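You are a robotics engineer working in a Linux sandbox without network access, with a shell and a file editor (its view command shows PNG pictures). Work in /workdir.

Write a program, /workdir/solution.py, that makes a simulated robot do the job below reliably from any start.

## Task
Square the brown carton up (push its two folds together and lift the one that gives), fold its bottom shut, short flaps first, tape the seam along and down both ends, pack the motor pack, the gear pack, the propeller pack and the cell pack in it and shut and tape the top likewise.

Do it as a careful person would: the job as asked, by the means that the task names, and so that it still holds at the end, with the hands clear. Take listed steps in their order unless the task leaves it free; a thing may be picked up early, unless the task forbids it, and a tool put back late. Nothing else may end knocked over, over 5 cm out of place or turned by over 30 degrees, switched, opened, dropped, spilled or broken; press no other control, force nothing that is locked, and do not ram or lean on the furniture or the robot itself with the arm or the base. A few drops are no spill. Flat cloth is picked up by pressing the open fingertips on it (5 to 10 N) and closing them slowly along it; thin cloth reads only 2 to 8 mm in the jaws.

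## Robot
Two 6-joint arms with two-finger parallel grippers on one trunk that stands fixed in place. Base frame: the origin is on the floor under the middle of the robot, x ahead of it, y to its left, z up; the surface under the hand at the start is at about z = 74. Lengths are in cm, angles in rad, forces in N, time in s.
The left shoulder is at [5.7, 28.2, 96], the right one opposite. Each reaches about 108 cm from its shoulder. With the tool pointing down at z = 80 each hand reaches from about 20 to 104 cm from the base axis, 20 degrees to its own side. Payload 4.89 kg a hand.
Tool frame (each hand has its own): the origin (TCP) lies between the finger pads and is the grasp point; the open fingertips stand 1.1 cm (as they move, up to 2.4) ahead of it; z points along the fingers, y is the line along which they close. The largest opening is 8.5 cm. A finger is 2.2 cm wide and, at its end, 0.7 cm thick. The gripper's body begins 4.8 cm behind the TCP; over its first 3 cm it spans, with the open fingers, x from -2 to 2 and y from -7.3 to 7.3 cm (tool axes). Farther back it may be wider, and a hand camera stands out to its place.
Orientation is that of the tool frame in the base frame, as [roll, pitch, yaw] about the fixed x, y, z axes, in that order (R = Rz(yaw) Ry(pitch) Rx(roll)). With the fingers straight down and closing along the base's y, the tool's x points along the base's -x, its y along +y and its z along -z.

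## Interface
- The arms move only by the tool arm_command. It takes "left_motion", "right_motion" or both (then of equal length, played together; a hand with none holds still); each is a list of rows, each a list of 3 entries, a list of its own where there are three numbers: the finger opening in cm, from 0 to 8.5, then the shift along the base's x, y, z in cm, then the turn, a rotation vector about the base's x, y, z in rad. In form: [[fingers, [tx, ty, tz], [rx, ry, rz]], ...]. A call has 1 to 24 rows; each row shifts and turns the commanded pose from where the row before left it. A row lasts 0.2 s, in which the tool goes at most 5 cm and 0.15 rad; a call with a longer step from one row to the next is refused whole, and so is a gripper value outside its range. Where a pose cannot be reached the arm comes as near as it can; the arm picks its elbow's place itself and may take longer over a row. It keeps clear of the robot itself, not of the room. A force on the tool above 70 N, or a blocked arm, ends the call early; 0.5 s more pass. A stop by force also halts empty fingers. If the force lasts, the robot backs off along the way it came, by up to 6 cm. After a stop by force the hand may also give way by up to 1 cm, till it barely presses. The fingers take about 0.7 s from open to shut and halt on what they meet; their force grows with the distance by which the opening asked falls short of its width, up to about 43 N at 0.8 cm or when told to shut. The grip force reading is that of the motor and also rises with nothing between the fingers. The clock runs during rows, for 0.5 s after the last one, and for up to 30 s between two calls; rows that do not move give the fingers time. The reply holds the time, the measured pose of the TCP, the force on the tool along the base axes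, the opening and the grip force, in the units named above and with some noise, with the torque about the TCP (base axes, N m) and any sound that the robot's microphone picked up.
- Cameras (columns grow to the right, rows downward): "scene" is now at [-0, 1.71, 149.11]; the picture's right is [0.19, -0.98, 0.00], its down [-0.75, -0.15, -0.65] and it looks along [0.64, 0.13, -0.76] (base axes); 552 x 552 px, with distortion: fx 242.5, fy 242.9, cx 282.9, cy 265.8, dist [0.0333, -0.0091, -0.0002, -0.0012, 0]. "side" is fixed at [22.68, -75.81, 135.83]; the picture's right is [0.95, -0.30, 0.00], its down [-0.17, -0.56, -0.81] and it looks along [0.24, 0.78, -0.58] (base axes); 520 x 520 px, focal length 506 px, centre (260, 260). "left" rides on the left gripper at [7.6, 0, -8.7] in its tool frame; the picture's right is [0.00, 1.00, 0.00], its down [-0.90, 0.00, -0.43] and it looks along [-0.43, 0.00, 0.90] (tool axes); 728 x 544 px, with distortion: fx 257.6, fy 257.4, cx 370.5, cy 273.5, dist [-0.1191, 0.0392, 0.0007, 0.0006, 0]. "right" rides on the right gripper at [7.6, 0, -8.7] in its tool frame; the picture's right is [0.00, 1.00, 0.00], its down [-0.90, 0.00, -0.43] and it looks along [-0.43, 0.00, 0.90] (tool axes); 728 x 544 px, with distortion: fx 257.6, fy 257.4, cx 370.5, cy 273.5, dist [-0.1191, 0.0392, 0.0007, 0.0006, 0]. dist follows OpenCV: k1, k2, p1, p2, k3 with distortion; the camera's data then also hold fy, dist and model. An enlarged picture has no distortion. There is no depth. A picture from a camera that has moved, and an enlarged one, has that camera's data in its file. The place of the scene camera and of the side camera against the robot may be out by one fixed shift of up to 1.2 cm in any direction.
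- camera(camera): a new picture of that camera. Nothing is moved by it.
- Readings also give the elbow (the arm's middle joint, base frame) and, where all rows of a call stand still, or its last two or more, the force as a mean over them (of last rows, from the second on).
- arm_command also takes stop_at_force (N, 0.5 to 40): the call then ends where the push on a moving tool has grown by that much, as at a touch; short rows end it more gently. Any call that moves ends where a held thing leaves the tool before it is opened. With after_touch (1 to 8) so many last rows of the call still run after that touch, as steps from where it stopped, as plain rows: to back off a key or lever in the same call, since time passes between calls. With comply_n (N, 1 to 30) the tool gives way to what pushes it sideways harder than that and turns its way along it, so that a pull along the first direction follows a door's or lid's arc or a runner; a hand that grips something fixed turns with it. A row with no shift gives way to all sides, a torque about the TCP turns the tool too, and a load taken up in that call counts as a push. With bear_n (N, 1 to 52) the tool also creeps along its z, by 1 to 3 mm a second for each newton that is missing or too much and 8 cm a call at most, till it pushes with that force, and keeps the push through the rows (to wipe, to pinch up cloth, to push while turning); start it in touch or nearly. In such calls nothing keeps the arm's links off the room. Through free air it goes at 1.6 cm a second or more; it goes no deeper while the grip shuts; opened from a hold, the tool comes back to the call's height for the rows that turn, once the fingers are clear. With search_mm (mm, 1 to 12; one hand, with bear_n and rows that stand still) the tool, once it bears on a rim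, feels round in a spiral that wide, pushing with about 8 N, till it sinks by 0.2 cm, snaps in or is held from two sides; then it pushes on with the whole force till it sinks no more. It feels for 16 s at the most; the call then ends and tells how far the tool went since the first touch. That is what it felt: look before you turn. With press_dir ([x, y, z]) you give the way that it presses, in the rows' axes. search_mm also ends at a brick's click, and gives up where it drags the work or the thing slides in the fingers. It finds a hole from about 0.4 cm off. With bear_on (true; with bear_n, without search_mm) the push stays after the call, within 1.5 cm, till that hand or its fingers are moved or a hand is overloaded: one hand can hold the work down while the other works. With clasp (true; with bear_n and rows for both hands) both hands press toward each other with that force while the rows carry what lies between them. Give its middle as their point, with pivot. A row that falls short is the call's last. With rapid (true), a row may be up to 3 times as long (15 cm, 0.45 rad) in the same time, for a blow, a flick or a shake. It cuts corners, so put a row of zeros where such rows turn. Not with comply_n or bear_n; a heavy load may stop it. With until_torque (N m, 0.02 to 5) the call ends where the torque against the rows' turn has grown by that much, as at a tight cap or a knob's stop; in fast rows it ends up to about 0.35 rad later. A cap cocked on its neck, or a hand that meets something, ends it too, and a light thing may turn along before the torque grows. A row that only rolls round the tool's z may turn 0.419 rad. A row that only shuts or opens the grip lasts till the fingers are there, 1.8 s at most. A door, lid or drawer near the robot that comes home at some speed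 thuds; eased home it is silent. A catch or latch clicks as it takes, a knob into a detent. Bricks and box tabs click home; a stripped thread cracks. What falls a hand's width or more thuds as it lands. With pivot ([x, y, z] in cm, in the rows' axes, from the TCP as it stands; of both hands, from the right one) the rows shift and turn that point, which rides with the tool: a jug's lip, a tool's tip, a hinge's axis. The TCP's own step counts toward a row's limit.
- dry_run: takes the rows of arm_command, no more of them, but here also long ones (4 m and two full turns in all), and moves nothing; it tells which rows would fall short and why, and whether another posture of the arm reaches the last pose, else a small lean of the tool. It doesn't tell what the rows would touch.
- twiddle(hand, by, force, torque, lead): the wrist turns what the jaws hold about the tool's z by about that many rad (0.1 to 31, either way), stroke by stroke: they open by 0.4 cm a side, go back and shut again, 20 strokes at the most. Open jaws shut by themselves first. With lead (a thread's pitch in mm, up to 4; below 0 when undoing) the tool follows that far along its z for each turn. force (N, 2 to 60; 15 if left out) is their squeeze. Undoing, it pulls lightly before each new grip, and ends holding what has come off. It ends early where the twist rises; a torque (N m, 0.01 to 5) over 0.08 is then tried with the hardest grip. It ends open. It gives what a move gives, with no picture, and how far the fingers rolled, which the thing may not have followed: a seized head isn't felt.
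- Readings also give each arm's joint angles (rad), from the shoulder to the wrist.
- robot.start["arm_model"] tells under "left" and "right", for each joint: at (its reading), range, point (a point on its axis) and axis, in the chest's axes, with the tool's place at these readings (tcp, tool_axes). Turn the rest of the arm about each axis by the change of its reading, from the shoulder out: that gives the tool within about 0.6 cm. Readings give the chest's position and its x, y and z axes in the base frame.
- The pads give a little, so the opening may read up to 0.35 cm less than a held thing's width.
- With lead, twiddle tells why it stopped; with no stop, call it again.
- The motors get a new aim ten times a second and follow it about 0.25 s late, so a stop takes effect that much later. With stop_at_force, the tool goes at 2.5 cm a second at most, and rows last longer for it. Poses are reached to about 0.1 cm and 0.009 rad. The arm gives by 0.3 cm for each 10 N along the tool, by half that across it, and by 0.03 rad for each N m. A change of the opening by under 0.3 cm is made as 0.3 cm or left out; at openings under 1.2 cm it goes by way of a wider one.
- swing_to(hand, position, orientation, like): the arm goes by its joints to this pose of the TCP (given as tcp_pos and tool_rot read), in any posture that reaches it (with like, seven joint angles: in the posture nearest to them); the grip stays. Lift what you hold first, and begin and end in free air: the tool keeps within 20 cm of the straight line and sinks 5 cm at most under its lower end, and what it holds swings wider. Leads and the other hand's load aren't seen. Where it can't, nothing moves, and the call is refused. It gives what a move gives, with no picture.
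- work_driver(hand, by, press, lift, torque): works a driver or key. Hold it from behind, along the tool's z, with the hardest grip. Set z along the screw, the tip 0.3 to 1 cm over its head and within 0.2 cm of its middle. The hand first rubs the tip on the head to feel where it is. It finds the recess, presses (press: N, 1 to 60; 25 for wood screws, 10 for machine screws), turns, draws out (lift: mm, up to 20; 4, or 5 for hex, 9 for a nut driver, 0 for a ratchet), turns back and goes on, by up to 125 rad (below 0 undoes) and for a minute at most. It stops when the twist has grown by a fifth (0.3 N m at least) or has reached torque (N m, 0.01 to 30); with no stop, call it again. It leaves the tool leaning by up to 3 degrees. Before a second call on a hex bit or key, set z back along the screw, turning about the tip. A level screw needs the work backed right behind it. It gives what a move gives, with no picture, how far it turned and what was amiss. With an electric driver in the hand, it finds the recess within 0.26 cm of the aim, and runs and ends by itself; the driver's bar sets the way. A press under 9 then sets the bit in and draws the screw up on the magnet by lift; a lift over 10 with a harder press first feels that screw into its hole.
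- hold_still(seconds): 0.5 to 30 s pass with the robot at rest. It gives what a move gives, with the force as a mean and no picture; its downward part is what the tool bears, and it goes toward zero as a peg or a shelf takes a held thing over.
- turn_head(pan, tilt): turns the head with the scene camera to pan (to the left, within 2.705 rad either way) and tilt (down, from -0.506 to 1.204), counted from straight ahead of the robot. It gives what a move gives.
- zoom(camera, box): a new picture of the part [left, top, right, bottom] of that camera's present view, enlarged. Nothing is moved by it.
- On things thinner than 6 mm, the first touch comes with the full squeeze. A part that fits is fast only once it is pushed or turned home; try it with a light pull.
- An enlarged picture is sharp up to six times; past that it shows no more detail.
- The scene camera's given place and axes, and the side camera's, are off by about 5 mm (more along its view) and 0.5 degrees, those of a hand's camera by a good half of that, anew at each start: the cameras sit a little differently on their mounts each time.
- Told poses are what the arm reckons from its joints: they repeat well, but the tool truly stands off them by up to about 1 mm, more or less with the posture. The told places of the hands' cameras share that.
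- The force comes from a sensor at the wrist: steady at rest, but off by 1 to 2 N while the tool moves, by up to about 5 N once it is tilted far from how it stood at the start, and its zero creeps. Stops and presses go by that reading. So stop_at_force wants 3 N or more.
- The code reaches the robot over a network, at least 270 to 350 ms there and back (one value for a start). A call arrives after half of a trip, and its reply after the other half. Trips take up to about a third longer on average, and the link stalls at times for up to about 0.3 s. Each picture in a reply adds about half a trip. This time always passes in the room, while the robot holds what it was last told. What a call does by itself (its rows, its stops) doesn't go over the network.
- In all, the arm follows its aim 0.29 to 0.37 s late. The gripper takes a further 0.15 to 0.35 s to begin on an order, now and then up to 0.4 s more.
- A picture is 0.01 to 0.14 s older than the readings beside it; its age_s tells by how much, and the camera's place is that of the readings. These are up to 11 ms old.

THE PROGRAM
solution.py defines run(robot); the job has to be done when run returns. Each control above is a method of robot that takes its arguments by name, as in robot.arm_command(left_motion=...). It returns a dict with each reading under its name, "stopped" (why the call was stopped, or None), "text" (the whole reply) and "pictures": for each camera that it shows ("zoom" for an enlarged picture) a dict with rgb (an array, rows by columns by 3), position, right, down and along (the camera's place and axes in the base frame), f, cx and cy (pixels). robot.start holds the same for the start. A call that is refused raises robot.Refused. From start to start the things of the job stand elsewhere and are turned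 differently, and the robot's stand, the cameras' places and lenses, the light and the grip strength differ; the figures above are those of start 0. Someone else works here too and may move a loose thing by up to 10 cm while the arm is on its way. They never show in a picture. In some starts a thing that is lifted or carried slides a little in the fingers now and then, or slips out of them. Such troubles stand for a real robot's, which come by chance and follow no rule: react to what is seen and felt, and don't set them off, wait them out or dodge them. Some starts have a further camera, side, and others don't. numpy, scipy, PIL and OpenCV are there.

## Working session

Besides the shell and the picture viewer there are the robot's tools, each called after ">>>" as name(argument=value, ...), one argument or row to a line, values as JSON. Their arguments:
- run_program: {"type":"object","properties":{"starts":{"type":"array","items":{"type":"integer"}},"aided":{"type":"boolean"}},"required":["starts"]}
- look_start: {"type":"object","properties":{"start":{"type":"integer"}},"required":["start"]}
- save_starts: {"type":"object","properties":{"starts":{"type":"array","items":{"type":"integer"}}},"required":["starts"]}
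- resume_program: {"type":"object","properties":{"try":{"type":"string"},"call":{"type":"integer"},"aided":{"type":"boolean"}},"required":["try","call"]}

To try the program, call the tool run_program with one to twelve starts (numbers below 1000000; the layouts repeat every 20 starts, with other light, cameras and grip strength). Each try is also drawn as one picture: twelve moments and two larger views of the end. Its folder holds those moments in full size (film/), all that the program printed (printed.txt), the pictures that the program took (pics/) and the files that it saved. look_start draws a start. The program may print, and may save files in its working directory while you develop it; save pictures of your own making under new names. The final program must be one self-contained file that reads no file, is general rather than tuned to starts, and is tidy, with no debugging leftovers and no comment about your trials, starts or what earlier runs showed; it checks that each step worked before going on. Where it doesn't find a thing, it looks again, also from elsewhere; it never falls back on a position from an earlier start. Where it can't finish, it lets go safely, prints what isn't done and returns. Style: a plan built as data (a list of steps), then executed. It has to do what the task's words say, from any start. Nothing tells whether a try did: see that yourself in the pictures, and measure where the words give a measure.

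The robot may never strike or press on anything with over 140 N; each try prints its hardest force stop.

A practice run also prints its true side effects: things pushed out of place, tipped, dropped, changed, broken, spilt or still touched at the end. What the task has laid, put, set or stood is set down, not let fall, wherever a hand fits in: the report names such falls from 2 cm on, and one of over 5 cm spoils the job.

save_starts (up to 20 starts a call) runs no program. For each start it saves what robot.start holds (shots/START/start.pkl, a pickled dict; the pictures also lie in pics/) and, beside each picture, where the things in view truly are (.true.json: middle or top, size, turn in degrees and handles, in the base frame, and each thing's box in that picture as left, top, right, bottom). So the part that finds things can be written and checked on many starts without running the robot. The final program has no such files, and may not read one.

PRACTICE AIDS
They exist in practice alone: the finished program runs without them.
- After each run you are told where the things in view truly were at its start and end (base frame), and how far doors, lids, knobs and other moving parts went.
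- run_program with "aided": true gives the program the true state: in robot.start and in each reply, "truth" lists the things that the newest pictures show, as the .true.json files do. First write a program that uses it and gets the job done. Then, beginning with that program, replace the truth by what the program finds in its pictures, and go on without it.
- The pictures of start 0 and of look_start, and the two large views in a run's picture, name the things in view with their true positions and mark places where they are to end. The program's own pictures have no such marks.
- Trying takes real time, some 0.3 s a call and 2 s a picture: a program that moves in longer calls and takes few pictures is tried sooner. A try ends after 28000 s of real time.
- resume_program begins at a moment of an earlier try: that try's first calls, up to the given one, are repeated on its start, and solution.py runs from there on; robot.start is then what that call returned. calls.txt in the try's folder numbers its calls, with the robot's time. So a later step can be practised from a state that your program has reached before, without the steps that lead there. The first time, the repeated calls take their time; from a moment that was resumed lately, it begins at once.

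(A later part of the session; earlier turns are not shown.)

```bash
cd /workdir; ls; ls src backup dev | head -150; wc -l src/*.py; cat src/a_core.py
```

```text
backup
dev
pics
runs
shots
solution.py
src
start0
backup:
src_060
src_066

dev:
build.py
cam.py
dryS.pkl
e1.py
e10.py
e11.py
e12.py
e13.py
e14.py
e15.py
e16.py
e17.py
e18.py
e19.py
e2.py
e20.py
e21.py
e22.py
e23.py
e24.py
e25.py
e26.py
e27.py
e28.py
e29.py
e3.py
e4.py
e5.py
e6.py
e7.py
e8.py
e9.py
ed.py
edge0.pkl
edge1.pkl
edge10.pkl
edge11.pkl
edge12.pkl
edge13.pkl
edge14.pkl
edge15.pkl
edge16.pkl
edge17.pkl
edge18.pkl
edge19.pkl
edge2.pkl
edge3.pkl
edge4.pkl
edge5.pkl
edge6.pkl
edge8.pkl
edge9.pkl
f0.py
f1.py
f2.py
f3.py
f4.py
f5.py
f6.py
g1.py
g2.py
g3.py
g4.py
g5.py
g6.py
g7.py
g8.py
h1.py
h2.py
h3.py
i1.py
i2.py
i3.py
i4.py
i5.py
ik.py
j1.py
k1.py
k2.py
k3.py
k4.py
k5.py
kin.py
last.sh
lay0.pkl
lay1.pkl
lay10.pkl
lay11.pkl
lay12.pkl
lay13.pkl
lay14.pkl
lay15.pkl
lay16.pkl
lay17.pkl
lay18.pkl
lay19.pkl
lay2.pkl
lay3.pkl
lay4.pkl
lay5.pkl
lay6.pkl
lay7.pkl
lay8.pkl
lay9.pkl
lib0.py
model.py
mont.py
o1.py
o2.py
off.py
slip.py
sum.py
t1.py
t2.py
t3.py
t4.py
t5.py
t6.py
tail.py
topdown.py
v1.py
v2.py
v3.py
v4.py
v5.py
vis.py
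x1.py
x2.py
x20.py
x21.py
x22.py
x3.py
x4.py
x5.py
x6.py
x7.py
x8.py
x9.py

src:
a_core.py
b_sight.py
c_ways.py
d_job.py
e_plan.py
  416 src/a_core.py
  392 src/b_sight.py
  232 src/c_ways.py
  621 src/d_job.py
   63 src/e_plan.py
 1724 total
"""Square up a flat carton, tape its bottom shut, pack it, and tape its top shut.

Lengths are in cm and forces in N, in the robot's base frame. Angles are in degrees, those
of the joints in rad. A pose is a 4 x 4 matrix. A key is a hand's pose with its finger
opening. A leg gives keys to one hand or to both, which then pass them together.
"""
import math
from contextlib import suppress

import cv2
import numpy as np
from scipy.spatial.transform import Rotation

HANDS = ("left", "right")
X, Y, Z = np.eye(3)
TABLE = 74.0


class Failure(Exception):
    """A step did not work."""


# ------------------------------------------------------------------ geometry

def sin(degrees):
    return math.sin(math.radians(degrees))


def cos(degrees):
    return math.cos(math.radians(degrees))


def vec(*values):
    return np.array(values, float)


def unit(v):
    return v / np.linalg.norm(v, axis=-1, keepdims=True)


def dot(a, b):
    return (a * b).sum(-1)


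def cross(a, b):
    return a[..., [1, 2, 0]] * b[..., [2, 0, 1]] - a[..., [2, 0, 1]] * b[..., [1, 2, 0]]


def shift(x=0.0, y=0.0, z=0.0):
    pose = np.eye(4)
    pose[:3, 3] = x, y, z
    return pose


def spin(axis, degrees):
    """The pose that is turned about "x", "y" or "z"."""
    i, j = {"x": (1, 2), "y": (2, 0), "z": (0, 1)}[axis]
    pose = np.eye(4)
    pose[i, i] = pose[j, j] = cos(degrees)
    pose[j, i], pose[i, j] = sin(degrees), -sin(degrees)
    return pose


def place(x, y, yaw):
    """A level pose on the table."""
    return shift(x, y, TABLE) @ spin("z", yaw)


def yaw_of(pose):
    return math.degrees(math.atan2(pose[1, 0], pose[0, 0]))


def spot_of(pose):
    return vec(pose[0, 3], pose[1, 3], yaw_of(pose))


def carried(pose, points):
    return points @ pose[:3, :3].T + pose[:3, 3]


def difference(start, end):
    """The shift and the rotation vector that lead from one pose to another."""
    return end[:3, 3] - start[:3, 3], Rotation.from_matrix(end[:3, :3] @ start[:3, :3].T).as_rotvec()


def moved(pose, by, turn):
    result = shift(*(pose[:3, 3] + by))
    result[:3, :3] = Rotation.from_rotvec(turn).as_matrix() @ pose[:3, :3]
    return result


def raised(key, height):
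    return shift(z=height) @ key[0], key[1]


def backed(key, distance):
    return key[0] @ shift(z=-distance), key[1]


def finger_reach(opening):
    """How far the fingertips stand ahead of the TCP."""
    return math.sqrt(5.7 ** 2 - (opening / 2 - 0.5) ** 2) - 3.28


def leaning(bearing, lean):
    """Fingers down, with the camera toward the bearing and the hand leaning that way."""
    return spin("z", bearing) @ spin("y", lean) @ spin("x", 180)


def touching(frame, point, attitude, opening, x=0.0, y=0.0):
    """The key that puts the spot (x, y) of the fingertips on a point given in the frame."""
    return frame @ shift(*point) @ attitude @ shift(-x, -y, -finger_reach(opening)), opening


# ------------------------------------------------------------------ the arms' model

SIDE = {"left": -1, "right": 1}
UPPER_ARM, FOREARM, OFFSET, WRIST, TOOL = 42.5, 39.2, 13.4, 10.0, 24.2
JOINT_LOW = vec(-2.9, -0.7, 0.25, -1.05, 0.3, -2.95)
JOINT_HIGH = vec(2.9, 1.9, 2.75, 4.6, 2.84, 2.95)


def shoulder(hand):
    return vec(6, -42 * SIDE[hand], 96)


def arm_plane(hand, pan):
    """The level direction in which the arm points, and the one to which its links stand off."""
    ahead = np.stack([np.cos(pan), np.sin(pan), 0 * pan], -1)
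    return ahead, SIDE[hand] * cross(Z, ahead)


def joints_for(hand, poses):
    """Joint angles for tool poses; the elbow's angle goes below zero out of reach."""
    side, x, z = SIDE[hand], poses[:, :3, 0], poses[:, :3, 2]
    wrist = poses[:, :3, 3] - TOOL * z - shoulder(hand)
    pan = np.arctan2(wrist[:, 1], wrist[:, 0])
    pan -= side * np.arcsin(np.minimum(1, OFFSET / np.hypot(wrist[:, 0], wrist[:, 1])))
    ahead, aside = arm_plane(hand, pan)
    link = unit(side * cross(z, aside))
    out, up = dot(wrist - WRIST * link, ahead), (wrist - WRIST * link)[:, 2]
    stretch = (out ** 2 + up ** 2 - UPPER_ARM ** 2 - FOREARM ** 2) / (2 * UPPER_ARM * FOREARM)
    elbow = np.arccos(np.clip(stretch, -1, 1)) - np.maximum(0, stretch - 1)
    lift = np.arctan2(out, up) - np.arctan2(FOREARM * np.sin(elbow), UPPER_ARM + FOREARM * np.cos(elbow))
    pitch = (lift + elbow + np.arctan2(link[:, 2], dot(link, ahead)) + 1.34) % (2 * np.pi) - 1.34
    roll = side * np.arctan2(dot(cross(-link, x), z), dot(-link, x))
    return np.stack([side * pan, lift, elbow, pitch, np.arccos(np.clip(dot(z, aside), -1, 1)), roll], -1)


def skeleton(hand, joints):
    """The tool poses at these joint angles, and the arm's links as (from, to, radius, balls)."""
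    side = SIDE[hand]
    pan, lift, elbow, pitch, bend, roll = joints.T[:, :, None]
    ahead, aside = arm_plane(hand, side * pan[:, 0])
    base = shoulder(hand) + 0 * ahead
    middle = base + UPPER_ARM * (ahead * np.sin(lift) + Z * np.cos(lift))
    end = middle + FOREARM * (ahead * np.sin(lift + elbow) + Z * np.cos(lift + elbow))
    link = ahead * np.cos(pitch - lift - elbow) + Z * np.sin(pitch - lift - elbow)
    wrist = end + OFFSET * aside + WRIST * link
    z = aside * np.cos(bend) + side * cross(aside, link) * np.sin(bend)
    x = -link * np.cos(roll) - side * cross(z, link) * np.sin(roll)
    poses = np.tile(np.eye(4), (len(joints), 1, 1))
    poses[:, :3] = np.stack([x, cross(z, x), z, wrist + TOOL * z], -1)
    links = [(base - 12 * Z, base + 2 * Z, 8.0, 3),
             (base + 14 * aside, middle + 14 * aside, 6.0, 8),
             (middle + 2 * aside, end + aside, 4.5, 8),
             (end - aside, end + OFFSET * aside, 4.5, 3),
             (wrist - 5 * link, wrist, 4.5, 2),
             (wrist + 4 * z, wrist + 15.5 * z, 4.2, 4)]
    return poses, links


UPPER_BALLS = 11
WRIST_BALLS = 19
SHYNESS = np.repeat([3.6, 1.2, 1.6, 1.0], [11, 8, 3, 2])    # how far the robot keeps its other parts off these balls
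HAND_BALLS = np.array([[8.3, 0, -9.8, 2.3], [-3.4, 0, -10, 2.3], [0, 5.2, -8.5, 1.8], [0, -5.2, -8.5, 1.8],
                       [0, 1.3, -4, 1.5], [0, -1.3, -4, 1.5], [0, 0.3, 0.3, 1.1], [0, -0.3, 0.3, 1.1]])
FINGER_SIGNS = vec(0, 0, 0, 0, 1, -1, 1, -1)
NO_LOAD = np.zeros((0, 4))


def balls_of(hand, joints, openings, load):
    """Centres and radii of balls that cover the arm, its hand and what the hand holds."""
    poses, links = skeleton(hand, joints)
    centres = [a[:, None] + (b - a)[:, None] * np.linspace(0, 1, n)[:, None] for a, b, _, n in links]
    radii = [np.full(n, radius) for _, _, radius, n in links]
    local = np.tile(np.vstack([HAND_BALLS, load])[:, :3], (len(joints), 1, 1))
    local[:, :len(HAND_BALLS), 1] += np.outer(openings / 2, FINGER_SIGNS)
    centres.append(local @ poses[:, :3, :3].transpose(0, 2, 1) + poses[:, None, :3, 3])
    return np.concatenate(centres, 1), np.concatenate(radii + [HAND_BALLS[:, 3], load[:, 3]])


def gaps(centres, radii, other_centres, other_radii):
    """For each moment, the least gap between two sets of balls."""
    square = (dot(centres, centres)[:, :, None] + dot(other_centres, other_centres)[:, None]
              - 2 * centres @ other_centres.transpose(0, 2, 1))
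    return (np.sqrt(np.abs(square)) - radii[:, None] - other_radii).min((1, 2))


# ------------------------------------------------------------------ room to move

def solid(frame, faces):
    """A convex body, from its faces (outward normal, a point on it) in a frame."""
    normals = unit(np.array([normal for normal, _ in faces], float)) @ frame[:3, :3].T
    return normals, dot(normals, carried(frame, np.array([point for _, point in faces], float)))


def block(frame, length, width, height):
    return solid(frame, [(s * axis, s * axis * size / 2) for s in (1, -1) for axis, size in ((X, length), (Y, width))]
                 + [(Z, Z * height)])


def distance_to(bodies, points):
    return np.min([(points @ normals.T - offsets).max(-1) for normals, offsets in bodies], 0)


ROBOT_BODY = [block(shift(0, 0, 0), 34, 130, 80), block(shift(-4, 0, 0), 20, 16, 160)]


def clearance(joints, openings, loads, bodies, hands=HANDS):
    """For each kind of limit and each moment, the arms' room; a rad of a joint counts as 20 cm."""
    room, shy = [], {}
    for hand in HANDS:
        centres, radii = balls_of(hand, joints[hand], openings[hand], loads[hand])
        shy[hand] = centres, radii + np.pad(SHYNESS, (0, len(radii) - len(SHYNESS)))
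        if hand in hands:
            lower, radii = centres[:, WRIST_BALLS:], radii[WRIST_BALLS:]
            room += [20 * np.minimum(joints[hand] - JOINT_LOW, JOINT_HIGH - joints[hand]).min(1),
                     gaps(lower, radii, centres[:, :UPPER_BALLS], shy[hand][1][:UPPER_BALLS]),
                     (distance_to(bodies + ROBOT_BODY, lower) - radii).min(1),
                     (lower[:, radii > 1.2, 2] - radii[radii > 1.2] - TABLE).min(1) + 1.5]
    room.append(gaps(*shy["left"], *shy["right"]))
    return np.array(room)


def moments(legs, keys):
    """Both hands' keys at each key of the legs; a hand without keys stays where it is."""
    keys, track = dict(keys), {hand: [] for hand in HANDS}
    for leg in legs:
        for i in range(max(map(len, leg.values()))):
            keys.update({hand: way[min(i, len(way) - 1)] for hand, way in leg.items()})
            for hand in HANDS:
                track[hand].append(keys[hand])
    return track


def room_along(legs, keys, bodies, loads=None):
    """The room along legs that begin from the keys, as one number for each kind of limit."""
    track = moments(legs, keys)
    joints = {hand: joints_for(hand, np.array([pose for pose, _ in track[hand]])) for hand in HANDS}
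    openings = {hand: np.array([opening for _, opening in track[hand]], float) for hand in HANDS}
    loads = {hand: (loads or {}).get(hand, NO_LOAD) for hand in HANDS}
    return clearance(joints, openings, loads, bodies, [hand for hand in HANDS if any(hand in leg for leg in legs)]).min(1)


def merit(room):
    """Scarce room weighs heavily, plenty of it hardly counts."""
    return -np.log(np.exp(-np.maximum(room, -50) / 1.5).sum() + 0.02) * 1.5


def search(room_of, usual, spread, rounds=8, batch=40):
    """Settings near the usual ones that leave the most room, and the least room they leave."""
    rng = np.random.default_rng(0)
    usual, spread = np.array(usual, float), np.array(spread, float)
    tried, middle, width = [], usual, spread
    for _ in range(rounds):
        for settings in [middle, *(middle + width * rng.normal(size=(batch, len(usual))))]:
            settings = np.clip(settings, usual - 2 * spread, usual + 2 * spread)
            room = room_of(*settings)
            tried.append((merit(room) - 0.1 * (((settings - usual) / spread) ** 2).sum(), room.min(), settings))
        tried.sort(key=lambda entry: -entry[0])
        best = np.array([settings for _, _, settings in tried[:8]])
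        middle, width = best.mean(0), best.std(0) * 1.2 + 0.04 * spread
    return tried[0][2], tried[0][1]


# ------------------------------------------------------------------ moving

class Arms:
    """Moves the hands through keys and keeps the newest readings."""

    def __init__(self, robot):
        self.robot, self.reading, self.sounds = robot, robot.start, []
        self.keys = {hand: (self.pose(hand), min(8.5, max(0.0, self.width(hand)))) for hand in HANDS}
        self.loads = {hand: NO_LOAD for hand in HANDS}

    def pose(self, hand):
        pose = shift(*self.reading[hand + "_tcp_pos"])
        pose[:3, :3] = Rotation.from_euler("xyz", self.reading[hand + "_tool_rot"]).as_matrix()
        return pose

    def width(self, hand):
        return self.reading[hand + "_gripper_width"]

    def force(self, hand):
        return np.array(self.reading[hand + "_wrist_force"], float)

    def holds(self, hand):
        return len(self.loads[hand]) > 0

    def take(self, reading):
        self.reading = reading
        for line in reading["text"].splitlines():
            if line.startswith("heard:"):
                self.sounds += line[6:].replace(",", " ").split()

    def resume_from_reading(self, hands):
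        for hand in hands:
            self.keys[hand] = self.pose(hand), self.keys[hand][1]

    def rows_for(self, leg, step, turn):
        """The leg cut into keys that lie at most a step and a turn apart."""
        rows, last = {hand: [] for hand in leg}, {hand: self.keys[hand] for hand in leg}
        for i in range(max(map(len, leg.values()))):
            goal = {hand: way[min(i, len(way) - 1)] for hand, way in leg.items()}
            ways = {hand: difference(last[hand][0], goal[hand][0]) for hand in leg}
            count = max(1, *(math.ceil(max(np.linalg.norm(by) / step, np.linalg.norm(about) / turn) - 1e-6)
                             for by, about in ways.values()))
            for hand, (by, about) in ways.items():
                rows[hand] += [(moved(last[hand][0], by * k / count, about * k / count), goal[hand][1])
                               for k in range(1, count + 1)]
            last = goal
        return rows

    def follow(self, leg, step=3.0, turn=0.12, **options):
        """Plays a leg in straight lines. Tells whether it was stopped by a touch that was asked for."""
        rows = self.rows_for(leg, step, turn)
        done, total, repeated = 0, len(rows[next(iter(leg))]), []
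        while done < total:
            motions = {}
            for hand in leg:
                motions[hand + "_motion"] = motion = []
                for key in rows[hand][done:done + 24]:
                    by, about = difference(self.keys[hand][0], key[0])
                    by, about = by / max(1, np.linalg.norm(by) / 4.99), about / max(1, np.linalg.norm(about) / 0.149)
                    motion.append([float(key[1]), by.tolist(), about.tolist()])
                    self.keys[hand] = moved(self.keys[hand][0], by, about), key[1]
            self.take(self.robot.arm_command(**motions, **options))
            stopped = self.reading["stopped"]
            if stopped:
                self.resume_from_reading(HANDS)
            for hand in leg:
                if self.holds(hand) and self.width(hand) < self.keys[hand][1] + 0.15:
                    self.loads[hand] = NO_LOAD
                    raise Failure(f"what the {hand} hand held has slipped out")
            if not stopped:
                done += 24
            elif "left the tool" in stopped:
                row = done + int(stopped.split()[3]) - 1
                done = row + (repeated.count(row) > 1)
                repeated.append(row)
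            elif "stop_at_force" in options:
                return True
            else:
                raise Failure("a move was " + stopped)
        for hand in leg:
            by, about = difference(self.keys[hand][0], self.pose(hand))
            if np.linalg.norm(by) > 2.0 or np.linalg.norm(about) > 0.15:
                self.resume_from_reading(leg)
                raise Failure(f"the {hand} hand fell short of its way")
        return False

    def grip(self, hand, opening):
        self.follow({hand: [(self.keys[hand][0], opening)]})

    def release(self, hand, opening):
        self.loads[hand] = NO_LOAD
        self.grip(hand, opening)

    def press(self, hand, force, unloaded):
        """Lowers or lifts a hand till it bears down with about this force."""
        for _ in range(6):
            missing = force - (self.force(hand) - unloaded)[2]
            if abs(missing) < 1.2:
                return
            self.follow({hand: [raised(self.keys[hand], -np.clip(missing / 30, -0.3, 0.3))]})
        if missing > 0.65 * force:
            raise Failure(f"the {hand} hand found nothing to press on")

    def room_on(self, stops, openings, bodies, hands):
        """The joint angles along straight ways from stop to stop, and the room at each of them."""
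        counts = [int(max(np.abs(stops[hand][i + 1] - stops[hand][i]).max() for hand in HANDS) / 0.06) + 1
                  for i in range(len(stops["left"]) - 1)]
        joints = {hand: np.vstack([np.linspace(a, b, n + 1)[1:] for a, b, n in zip(stops[hand], stops[hand][1:], counts)])
                  for hand in HANDS}
        openings = {hand: np.full(sum(counts), openings[hand]) for hand in HANDS}
        return joints, clearance(joints, openings, self.loads, bodies, hands).min(0)

    def travel(self, goals, bodies, step=4.5, turn=0.14):
        """Takes hands through free air to their goal keys, by a detour where one is needed."""
        rng = np.random.default_rng(1)
        ends = {hand: joints_for(hand, np.array([self.keys[hand][0], goals.get(hand, self.keys[hand])[0]]))
                for hand in HANDS}
        openings = {hand: goals.get(hand, self.keys[hand])[1] for hand in HANDS}
        at_ends = clearance(ends, {hand: np.full(2, openings[hand]) for hand in HANDS}, self.loads, bodies, goals).min(0)
        best = None
        for attempt in range(600):
            stops = {hand: list(ends[hand]) for hand in HANDS}
            for share in () if attempt == 0 else (0.5,) if attempt < 120 else (0.2, 0.8):
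                for hand in HANDS:
                    via = ends[hand][0] + (ends[hand][1] - ends[hand][0]) * (share + rng.uniform(-0.2, 0.2))
                    detour = rng.normal([0, -0.15, 0, 0, 0, 0], 0.2) * rng.uniform(0.2, 1 + attempt / 300)
                    stops[hand].insert(-1, via + detour * (hand in goals))
            joints, room = self.room_on(stops, openings, bodies, goals)
            gone = np.arange(len(room))
            wanted = np.minimum(3.0, np.minimum(at_ends[0] + 0.25 * gone, at_ends[1] + 0.25 * gone[::-1]) - 0.3)
            cost = len(room) + 40 * max(0, (wanted - room).max())
            if (room > np.minimum(wanted, 0.7)).all() and (best is None or cost < best[0]):
                best = cost, joints, cost == len(room)
            if best and (attempt == 0 and best[2] or attempt in (119, 299)):
                break
        if best is None:
            raise Failure("no free way for the arms")
        self.follow({hand: [(pose, openings[hand]) for pose in skeleton(hand, best[1][hand])[0]] for hand in goals},
                    step, turn)
        self.resume_from_reading(goals)
```

```bash
cd /workdir; cat src/b_sight.py
```

```text
# ------------------------------------------------------------------ sight

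DIRECTIONS = 12
COLOURS = ("brown", "other", "pale", "dark", "grey", "red", "orange", "green", "blue")
WOOD = vec(0.80, 0.68, 0.50)
AJAR = 0.5    # an end of the carton whose flaps have been bent and have sprung back part way


def ramp(value, low, high):
    return np.clip((value - low) / (high - low), 0, 1)


def colour_maps(rgb):
    """How well each pixel fits each of COLOURS, with the table's wood as the reference colour."""
    hue, sat, value = cv2.split(cv2.cvtColor(rgb, cv2.COLOR_RGB2HSV))
    wood = (abs(hue - 33) < 14) & (abs(sat - 0.4) < 0.24) & (value > 0.45)
    if wood.mean() > 0.03:
        rgb = rgb * (WOOD / np.median(rgb[wood], 0)).astype(np.float32)
    hue, sat, value = cv2.split(cv2.cvtColor(rgb, cv2.COLOR_RGB2HSV))

    def near(middle, width):
        return ramp(abs((hue - middle + 180) % 360 - 180), width + 6, width)

    brown = near(34, 11) * ramp(sat, 0.18, 0.27) * ramp(sat, 0.72, 0.6) * ramp(value, 0.42, 0.56)
    lit = ramp(value, 0.12, 0.22)
    return [brown, 1 - brown, ramp(sat, 0.3, 0.18) * ramp(value, 0.55, 0.7), ramp(sat, 0.4, 0.25) * ramp(value, 0.7, 0.5),
            ramp(sat, 0.36, 0.22) * lit, near(355, 15) * ramp(sat, 0.2, 0.45) * lit, near(27, 10) * ramp(sat, 0.52, 0.68) * lit,
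            near(145, 32) * ramp(sat, 0.08, 0.3) * lit, near(218, 18) * ramp(sat, 0.2, 0.45) * lit]


def edge_maps(rgb):
    """The strength of edges, from 0 to 1, for each direction in which they may run."""
    shade = np.log(cv2.GaussianBlur(rgb, (0, 0), 1.0) + 0.06)
    shade += 1.5 * (shade - shade.mean(-1, keepdims=True))
    gx, gy = cv2.Sobel(shade, -1, 1, 0), cv2.Sobel(shade, -1, 0, 1)
    xx, xy, yy = dot(gx, gx), dot(gx, gy), dot(gy, gy)
    noise = 3 * np.median(np.sqrt(xx + yy)) + 0.05
    maps = []
    for angle in np.arange(DIRECTIONS) * 180 / DIRECTIONS:
        along = np.abs(xx * cos(angle) ** 2 + yy * sin(angle) ** 2 + xy * sin(2 * angle))
        strength = np.maximum(0, np.sqrt(np.abs(xx + yy - along)) - 1.5 * np.sqrt(along))
        maps.append(strength / (strength + noise))
    return maps


def gripper_hulls(pose, opening):
    """Corners of the parts of a gripper that stand in its own camera's view."""
    inner, tip = opening / 2 - 0.25, finger_reach(opening) + 0.3
    finger = [(x, inner + y, tip - z) for x in (-1.4, 1.4) for y, z in ((0, 0), (1.2, 0), (0, 4.6), (2.6, 4.6))]
    links = [(x, y, z) for x in (-2.2, 2.2)
             for y, z in ((inner, tip - 4), (inner + 2.6, tip - 4.6), (7.2, -7), (7.2, -9), (0.3, -8))]
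    body = [(x, y, z) for x in (-3.9, 3.9) for y in (-3.9, 3.9) for z in (-5.3, -10)]
    return [carried(pose, np.array(part) * (1, side, 1)) for part in (finger, links, body) for side in (1, -1)]


class View:
    """A picture without distortion, and what may be read from it beside the robot's balls and hulls."""

    def __init__(self, picture, balls=(), hulls=()):
        self.position = np.array(picture["position"], float)
        self.axes = np.array([picture[name] for name in ("right", "down", "along")], float)
        self.f, self.cx, self.cy = picture["f"], picture["cx"], picture["cy"]
        rgb = np.ascontiguousarray(picture["rgb"])
        if picture.get("dist") is not None:
            ideal, real = (np.array([[self.f, 0, self.cx], [0, fy, self.cy], [0, 0, 1]])
                           for fy in (self.f, picture.get("fy", self.f)))
            rgb = cv2.undistort(rgb, real, np.array(picture["dist"], float), None, ideal)
        self.rgb = rgb.astype(np.float32) / 255
        self.filled = cv2.erode((rgb.max(-1) > 0).astype(np.uint8), np.ones((5, 5)), borderValue=0)
        self.open = self.filled.copy()
        for points in hulls:
            cv2.fillConvexPoly(self.open, cv2.convexHull(self.pixels(points).astype(np.int32)), 0)
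        for *centre, radius in balls:
            right, down, depth = self.axes @ (centre - self.position)
            if depth > 2 * radius:
                middle = int(self.cx + self.f * right / depth), int(self.cy + self.f * down / depth)
                cv2.circle(self.open, middle, int(self.f * radius / depth), 0, -1)
        self.edges, self.colours = edge_maps(self.rgb), colour_maps(self.rgb)

    def pixels(self, points):
        local = (points - self.position) @ self.axes.T
        return self.f * local[..., :2] / np.maximum(local[..., 2:], 1) + (self.cx, self.cy)

    def shades(self, points):
        """At each point, how much more red than blue there is and the log of the brightness; NaN out of view."""
        red, green, blue = cv2.split(cv2.blur(self.rgb, (3, 3)))
        u, v = self.pixels(points).astype(np.float32).T[:, None]
        return np.array([cv2.remap(np.where(self.open, shade, np.float32("nan")), u, v, cv2.INTER_NEAREST, borderValue=math.nan)[0]
                         for shade in ((red - blue) / (red + blue + 0.05), np.log(red + green + blue + 0.1))])

    def sheet(self, slack):
        """All maps, one below the other, widened by so many pixels. What is usual counts as zero."""
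        edges, colours = self.edges, self.colours
        if slack >= 1:
            kernel = np.ones((2 * int(slack) + 1,) * 2)
            edges = [cv2.GaussianBlur(cv2.dilate(m, kernel), (0, 0), slack / 2) for m in edges]
            colours = [cv2.GaussianBlur(m, (0, 0), slack / 2) for m in colours]
        wide = (int(30 + 8 * slack),) * 2
        return np.vstack([1.5 * (m - cv2.blur(m, wide)) - 0.1 for m in edges] + [m - 0.5 for m in colours]).astype(np.float32)


class Look:
    """How a thing looks: marks on its edges and coloured patches, in its own frame, true within the slack."""

    def __init__(self, slack=0.0, by_area=False):
        self.marks, self.slack, self.by_area = np.zeros((0, 14), np.float32), slack, by_area

    def add(self, points, tangents, faces, kind, weight):
        rows = np.zeros((len(points), 14), np.float32)
        rows[:, :3], rows[:, 3:6], rows[:, 6:12], rows[:, 12], rows[:, 13] = \
            points, tangents, np.ravel(faces), kind, weight / len(points)
        self.marks = np.vstack([self.marks, rows])
        return self

    def line(self, start, end, weight=1.0, faces=(Z, Z), count=8):
        start, end = vec(*start), vec(*end)
        points = start + np.outer((np.arange(count) + 0.5) / count, end - start)
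        return self.add(points, unit(end - start), faces, -1, weight)

    def outline(self, corners, weight=1.0, count=8):
        for start, end in zip(corners, corners[1:] + corners[:1]):
            self.line(start, end, weight, count=count)
        return self

    def circle(self, middle, radius, weight=1.0, face=Z):
        return self.add(ring(middle, radius), cross(Z, ring((0, 0, 0), 1)), (face, face), -1, weight)

    def box(self, length, width, bottom, top, x=0.0, rest=1.0, weight=1.0, count=8):
        """The edges of a box, of which the top ones weigh most. Each shows where one of its two faces does."""
        corners = [vec(*corner) + X * x for corner in corners_of(length, width, 0)]
        low, high, normals = Z * bottom, Z * top, [X, Y, -X, -Y]
        for i, normal in enumerate(normals):
            start, end = corners[i], corners[(i + 1) % 4]
            self.line(start + high, end + high, weight, (normal, Z), count)
            self.line(start + low, end + low, rest, (normal, -Z), count)
            self.line(start + low, start + high, rest * min(1, (top - bottom) / width), (normal, normals[i - 1]), count)
        return self

    def placed(self, frame):
        self.marks[:, :12] = (self.marks[:, :12].reshape(-1, 3) @ frame[:3, :3].T).reshape(-1, 12)
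        self.marks[:, :3] += frame[:3, 3]
        return self

    def patch(self, colour, points, weight=1.0, face=Z):
        return self.add(np.array(points, float), X, (face, face), COLOURS.index(colour), weight)

    def evidence(self, view, sheet, poses):
        """For each pose: how well the marks in view fit, and their weight."""
        turns, origins, axes = (part.astype(np.float32) for part in (poses[:, :3, :3], poses[:, :3, 3] - view.position, view.axes))
        points, tangents, face, other_face = np.split(self.marks[:, :12].T, 4)
        x, y, depth = (axes @ turns @ points + (origins @ axes.T)[:, :, None]).transpose(1, 0, 2)
        tx, ty, tz = (axes @ turns @ tangents).transpose(1, 0, 2)
        x, y = x / np.maximum(depth, 1), y / np.maximum(depth, 1)
        direction = np.rint(np.arctan2(ty - y * tz, tx - x * tz) * (DIRECTIONS / np.pi)).astype(np.int32) % DIRECTIONS
        layer = np.where(self.marks[:, 12] < 0, direction, DIRECTIONS + self.marks[:, 12])
        height, width = view.open.shape
        u, v = np.clip(view.cx + view.f * x, 0, width - 1), np.clip(view.cy + view.f * y, 0, height - 1)
        eye = -(origins[:, None] @ turns)[:, 0]
        facing = np.maximum(*(eye @ normal - (points * normal).sum(0) for normal in (face, other_face))) / np.maximum(depth, 1)
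        weights = self.marks[:, 13] * ((facing > 0.1) & (depth > 1) & (view.open[v.astype(np.int32), u.astype(np.int32)] > 0))
        if self.by_area:
            weights *= np.minimum(facing, 1)
        values = cv2.remap(sheet, u.astype(np.float32), (v + layer * height).astype(np.float32), cv2.INTER_LINEAR)
        return np.array([(values * weights).sum(1), weights.sum(1)])

    def rank(self, views, poses, slack, share):
        """The order of the poses by the evidence of all views, forgiving so many cm, and the fit of the first.

        A fit is above 0 for a likeness. It is less where not even this share of the marks is in view.
        """
        total = np.zeros((2, len(poses)))
        middle = carried(poses.mean(0), self.marks[:, :3].mean(0))
        for view in views:
            sheet = view.sheet(min(max(slack, self.slack) * view.f / np.linalg.norm(middle - view.position), 20))
            for i in range(0, len(poses), 4000):
                total[:, i:i + 4000] += self.evidence(view, sheet, poses[i:i + 4000])
        order = np.argsort(-total[0])
        return order, total[0, order[0]] / max(total[1, order[0]], share * self.marks[:, 13].sum())

    def find(self, views, around, reach, swing, step, rise=0.0, share=0.5):
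        """The best pose within a level reach, a rise and a swing about the vertical from another, and its fit."""
        radius = np.linalg.norm(self.marks[:, :2], axis=1).mean()
        cell = vec(step, step, step, min(15.0, math.degrees(step / radius)))
        counts = np.ceil(vec(reach, reach, rise, swing) / cell)
        spots = lattice(*counts) * cell
        for keep in (60, 30, 12, 6, 4, 3, 2, 1):
            poses = shift(*around[:3, 3]) @ poses_at(spots) @ shift(*-around[:3, 3]) @ around
            order, fit = self.rank(views, poses, cell[0] / 2, share)
            if cell[0] < 0.06 or keep == 1:
                return poses[order[0]], fit
            cell /= 2
            spots = np.unique((spots[order[:keep], None] + lattice(*2 * np.sign(counts)) * cell).reshape(-1, 4).round(4), axis=0)

    def find_fallen(self, views, middle, reach, rests, bodies):
        """The same for a thing that lies in about one of its resting poses, turned any way, perhaps on something."""
        rng, radius = np.random.default_rng(0), np.linalg.norm(self.marks[:, :3] - self.marks[:, :3].mean(0), axis=1).mean()
        spots = lattice(*np.ceil(vec(reach, reach, 0, 24) / 2)) * (2, 2, 0, 15)
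        poses = np.concatenate([place(*middle[:2], 0) @ poses_at(spots) @ rest for rest in rests])
        for spread in 1.2 * 0.8 ** np.arange(14):
            poses = poses[distance_to(bodies, (poses @ np.append(self.marks[:, :3].mean(0), 1))[:, :3]) > 0.5]
            order, fit = self.rank(views, poses, spread, 0.25)
            best = poses[order[:int(10 + 150 * spread ** 2)]]
            poses = np.repeat(best, 6000 // len(best), 0)
            centres = poses[:, :3, :3] @ self.marks[:, :3].mean(0)
            turns = Rotation.from_rotvec(rng.normal(0, 0.7 * spread / radius, centres.shape))
            poses[:, :3, :3] = turns.as_matrix() @ poses[:, :3, :3]
            poses[:, :3, 3] += centres - turns.apply(centres) + rng.normal(0, 0.6 * spread, centres.shape)
            lowest = (poses[:, 2, :3] @ self.marks[:, :3].T).min(1) + poses[:, 2, 3] - TABLE
            poses[:, 2, 3] -= np.where(lowest < spread + 0.2, lowest, 0)
            poses = np.concatenate([best, poses])
        return best[0], fit


def poses_at(spots):
    """Level poses from rows of x, y, z and yaw."""
    poses = np.tile(np.eye(4), (len(spots), 1, 1))
    poses[:, :3, :3], poses[:, :3, 3] = Rotation.from_rotvec(np.outer(spots[:, 3], Z), degrees=True).as_matrix(), spots[:, :3]
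    return poses


def lattice(*counts):
    return np.stack(np.meshgrid(*(np.arange(-n, n + 1) for n in counts)), -1).reshape(-1, len(counts))


def ring(middle, radius, count=16):
    return vec(*middle) + radius * np.array([[cos(a), sin(a), 0] for a in np.arange(count) * 360 / count])


def grid(xs, ys, z):
    return [(x, y, z) for x in xs for y in ys]


def corners_of(length, width, z):
    return [(sx * length / 2, sy * width / 2, z) for sx, sy in ((1, -1), (1, 1), (-1, 1), (-1, -1))]


def fingertips_look(opening):
    """In the tool's frame, as the hand's own camera sees them."""
    look, tip, behind = Look(), finger_reach(opening) - 0.2, (-Z, -Z)
    for inner, outer in ((opening / 2, opening / 2 + 0.7), (-opening / 2, -opening / 2 - 0.7)):
        look.line((1.1, inner, tip), (1.1, outer, tip), 1, behind, 4).line((1.1, outer, tip), (1.1, outer, tip - 1), 0.5, behind)
        look.line((-1.1, inner, tip), (1.1, inner, tip), 1, behind).line((-1.1, inner, tip), (-1.1, inner, tip - 3), 1, behind)
    return look


def flat_carton_look():
    """Its x points from the fold that gives to the fold that stays; the slots lie nearer to that one."""
    look = Look().line((18, -12, 0.7), (18, 12, 0.7), 1.5).line((-18, -12, 1.25), (-18, 12, 1.25), 1.5)
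    for side in (1, -1):
        look.line((-18, side * 12.1, 1.25), (3, side * 12.1, 1.25)).line((3, side * 12, 1.25), (18, side * 12, 0.7))
        look.line((3, side * 5, 1.25), (3, side * 12, 1.25), count=4)
        look.line((-18, side * 4.4, 1.25), (3, side * 4.4, 1.25), 0.7).line((3, side * 4.1, 1.25), (18, side * 4.1, 0.7), 0.7)
    return look.patch("brown", grid((-16, -6, 6, 16), (-10, 0, 10), 1) + grid((-20, 20), (-10, 0, 10), 0), 4)


def carton_look(stages, bends=(0, 0, 0)):
    """With the bottom toward +y and the top toward -y. Each end has 0, 1 or 2 pairs of flaps folded.

    At an end that is AJAR, the short flaps, the first long one and the second have these bends.
    """
    look = Look(0.1)
    for side in (1, -1):
        x, z = side * X, side * Z
        for other in (1, -1):
            look.line((side * 10.7, -4.4, other * 7.7), (side * 10.7, 4.4, other * 7.7), 1.2, (x, other * Z))
        for end, stage in zip((1, -1), stages):
            def short_edge(out, at, weight, face):
                look.line((side * out, end * at, -7), (side * out, end * at, 7), weight, (x, face))

            def long_edge(out, at, weight, face):
                look.line((-10.3, end * at, side * out), (10.3, end * at, side * out), weight, (z, face), 12)

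            short, long = (bends[0], bends[1 if side == end else 2]) if stage == AJAR else (0, 0)
            if stage < 1:
                out, at = 10.8 - 7.5 * sin(short), 4.2 + 7.5 * cos(short)
                short_edge(10.85, 4.2, 0.5, x)
                short_edge(out, at, 1, end * Y)
                for across in (7.15, -7.15):
                    look.line((side * 10.85, end * 4.5, across), (side * out, end * at, across), 0.6, (x, x), 5)
            else:
                short_edge(10.65, 4.4 + 0.15 * stage, 1, end * Y if stage == 2 else x)
            if stage < 2:
                out, at = 7.8 - 7.5 * sin(long), 4.55 + 7.5 * cos(long)
                long_edge(7.85, 4.55, 0.6, z)
                long_edge(out, at, 1.3, end * Y)
                for along in (10.4, -10.4):
                    look.line((along, end * 4.8, side * 7.85), (along, end * at, side * out), 0.6, (z, z), 5)
            else:
                long_edge(7.75, 4.8, 1.5, end * Y)
                for across, weight in ((0.1, 0.5), (2.4, 0.6)):    # the seam, or the tape's edge
                    look.line((-10.3, end * 4.9, side * across), (10.3, end * 4.9, side * across), weight, (end * Y,) * 2, 12)
                look.patch("brown", [(side * 7, end * 4.9, across) for across in (-5.5, 5.5)], 0.6, end * Y)
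        look.patch("brown", grid((-8, -3, 3, 8), (-3, 3), side * 7.85), 1, z)
    return look


def tray_look():
    look = Look().outline(corners_of(19, 25, 1.4))
    look.patch("dark", grid((-8.3, 8.3), (-11, -5, 0, 5, 11), 0.8) + grid((-4, 0, 4), (-11.5, 11.5), 0.8), 3)
    return look.patch("brown", grid((-12, 12), (-10, 0, 10), 0) + grid((-6, 6), (-15, 15), 0), 3)


def leaflet_look():
    """Its origin is the middle of its front edge, and its x points to its back."""
    look = Look().outline([(0, -21, 0), (0, 21, 0), (13.4, 21, 26.5), (13.4, -21, 26.5)])
    look.patch("pale", [(13.4 * k, y, 26.5 * k) for k in (0.04, 0.44, 0.85) for y in (-20, -10, 0, 10, 20)], 3)
    return look.patch("brown", grid((-2,), (-18, -9, 0, 9, 18), 0), 2)


def table_edge_look():
    """Its origin lies on the table's edge, and its x points onto the table."""
    look, along = Look().line((0, -35, 0), (0, 35, 0), count=15), range(-35, 36, 5)
    return look.patch("brown", grid((2, 5, 10), along, 0), 1.5).patch("other", grid((-4, -8), along, 0))


def gun_look():
    """Its origin lies under the handle, and its x points to the nose."""
    hub = (13.05, 2.65, 5.8)
    look = Look().circle(hub, 3.5, 2).circle(hub, 5.3).box(13, 2.2, 1.4, 4.4, 0.6, 0.5, 0.5)
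    look.patch("blue", ring(hub, 2.4)).patch("orange", ring(hub, 4.5))
    return look.patch("blue", grid(np.linspace(-5, 5, 8), (0,), 3.5), 2)


def fallen_gun_look():
    """From any side. A bare metal plate hides most of the roll from below."""
    look, hub = gun_look(), vec(13.05, 2.65, 0)
    for face, out in ((Y, 1.1), (-Y, 1.1), (-Z, 1.5)):
        look.patch("blue", [vec(x, 0, 2.9) + face * out for x in np.linspace(-5, 5, 8)], 2, face)
    for face in ring((0, 0, 0), 1, 12):
        look.patch("orange", [hub + 5.3 * face + Z * z for z in (1.5, 3, 4.5)], 0.3, face)
        look.add(hub + 5.3 * face + np.outer((0.5, 5.6), Z), cross(Z, face), (face, face), -1, 0.2)
    look.patch("blue", ring(hub + Z * 0.5, 2.6)[2:7], 0.8, -Z).patch("other", grid((7, 10, 13, 16), (-0.5, 2), 0), 1.5, -Z)
    for radius, first, last in ((3.5, 2, 7), (5.3, 0, 8)):
        look.add(ring(hub + Z * 0.5, radius)[first:last], cross(Z, ring((0, 0, 0), 1))[first:last], (-Z, -Z), -1, 0.8)
    plate = [vec(x, y, 0) for x, y in ((5.4, 4), (5.4, -1.3), (19, -3.1), (23.6, -4.4), (24.2, -3.4), (16.3, 3.9))]
    for start, end in zip(plate, plate[1:] + plate[:1]):
        look.line(start, end, np.linalg.norm(end - start) / 10, (-Z, unit(cross(end - start, Z))), 6)
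    look.line((18.5, 3.2, 5.4), (21.5, -2.1, 5.4), 0.6).line((24.75, -3.35, 0.6), (24.75, -3.35, 5.4), 0.6, (Y, -Y))
    return look.circle((23.55, -3.35, 5.6), 1.2, 0.6)


def grasp_seen(view, tool, grasp):
    """The hand's pose in the frame of the gun that it holds, from the outline of the blue handle, and the fit.

    Since the given grasp, the gun may have slid along its handle and turned about the pads.
    """
    normals = unit(np.array([point for point in lattice(2, 2, 2) if abs(point).max() == 2], float))
    handle = np.sign(normals + 1e-9) * (6.15, 0.75, 1.15) + 0.35 * normals + (0.6, 0, 2.9)
    red, _, blue = cv2.split(view.rgb)

    def grasp_at(slide, turn, aside):
        return shift(*grasp[:3, 3] - (slide, aside, 0)) @ spin("y", -turn) @ shift(*-grasp[:3, 3]) @ grasp

    def fit(seat, slopes):
        pixels = view.pixels(carried(tool @ np.linalg.inv(grasp_at(*seat)), handle))
        hull = cv2.convexHull(pixels.astype(np.float32))[:, 0]
        hull = np.vstack([hull, hull[:1]])
        gone = np.append(0, np.linalg.norm(np.diff(hull, axis=0), axis=1).cumsum())
        u, v = (np.interp(np.linspace(0, gone[-1], 161), gone, side).astype(np.float32) for side in hull.T)
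        inward = unit(np.stack([-np.gradient(v), np.gradient(u)], -1))
        return np.tanh(dot(cv2.remap(slopes, u[None], v[None], cv2.INTER_LINEAR)[0], inward)).mean() * gone[-1] / 850

    cell = vec(0.2, 1.2, 0.1)
    seats = lattice(10, 8, 0) * cell + (0.8, 6, 0)
    for blur in (6, 3, 2, 1.5):
        blueness = cv2.GaussianBlur((blue - red) / (blue + red + 0.1), (0, 0), blur)
        slopes = np.dstack(np.gradient(blueness)[::-1]) * view.filled[..., None] * np.float32(blur / 0.06)
        fits = np.array([fit(seat, slopes) - 0.01 * abs(seat[0]) for seat in seats])
        best, cell = seats[np.argsort(-fits)[:3]], cell / 2
        seats = np.unique((best[:, None] + lattice(2, 2, 2) * cell).reshape(-1, 3).round(4), axis=0)
    return grasp_at(*best[0, :2], 0), fits.max()


def pack_look(colour, *size):
    """Its origin is its middle. White labels cover most of its top and of its long sides."""
    half = vec(*size) / 2
    look = Look(by_area=True).box(*size[:2], -half[2], half[2], rest=1, count=6)
    for face in (X, -X, Y, -Y, Z, -Z):
        points = np.array([point for point in lattice(3, 3, 3) / 3 if point @ face == 1])
        label = (abs(points[:, 0]) < 1) & (abs(points[:, 2]) < 1 if face[1] else (face[2] > 0) & (abs(points[:, 1] + 0.3) < 0.5))
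        for kind, part in ((colour, points[~label]), ("grey", points[label])):
            if len(part):
                look.patch(kind, part * (half - 0.15) + 0.15 * face, len(part) / (2 * half @ abs(face)) * 0.5, face)
    return look


PACKS = {"motor pack": ("red", 7.5, 4.8, 3.0), "gear pack": ("blue", 8.5, 5.2, 2.6),
         "propeller pack": ("green", 8.0, 5.5, 2.4), "cell pack": ("orange", 6.2, 5.2, 3.2)}
GUN = "tape gun"
LOOKS = {GUN: gun_look(), **{name: pack_look(*kind) for name, kind in PACKS.items()}}
```

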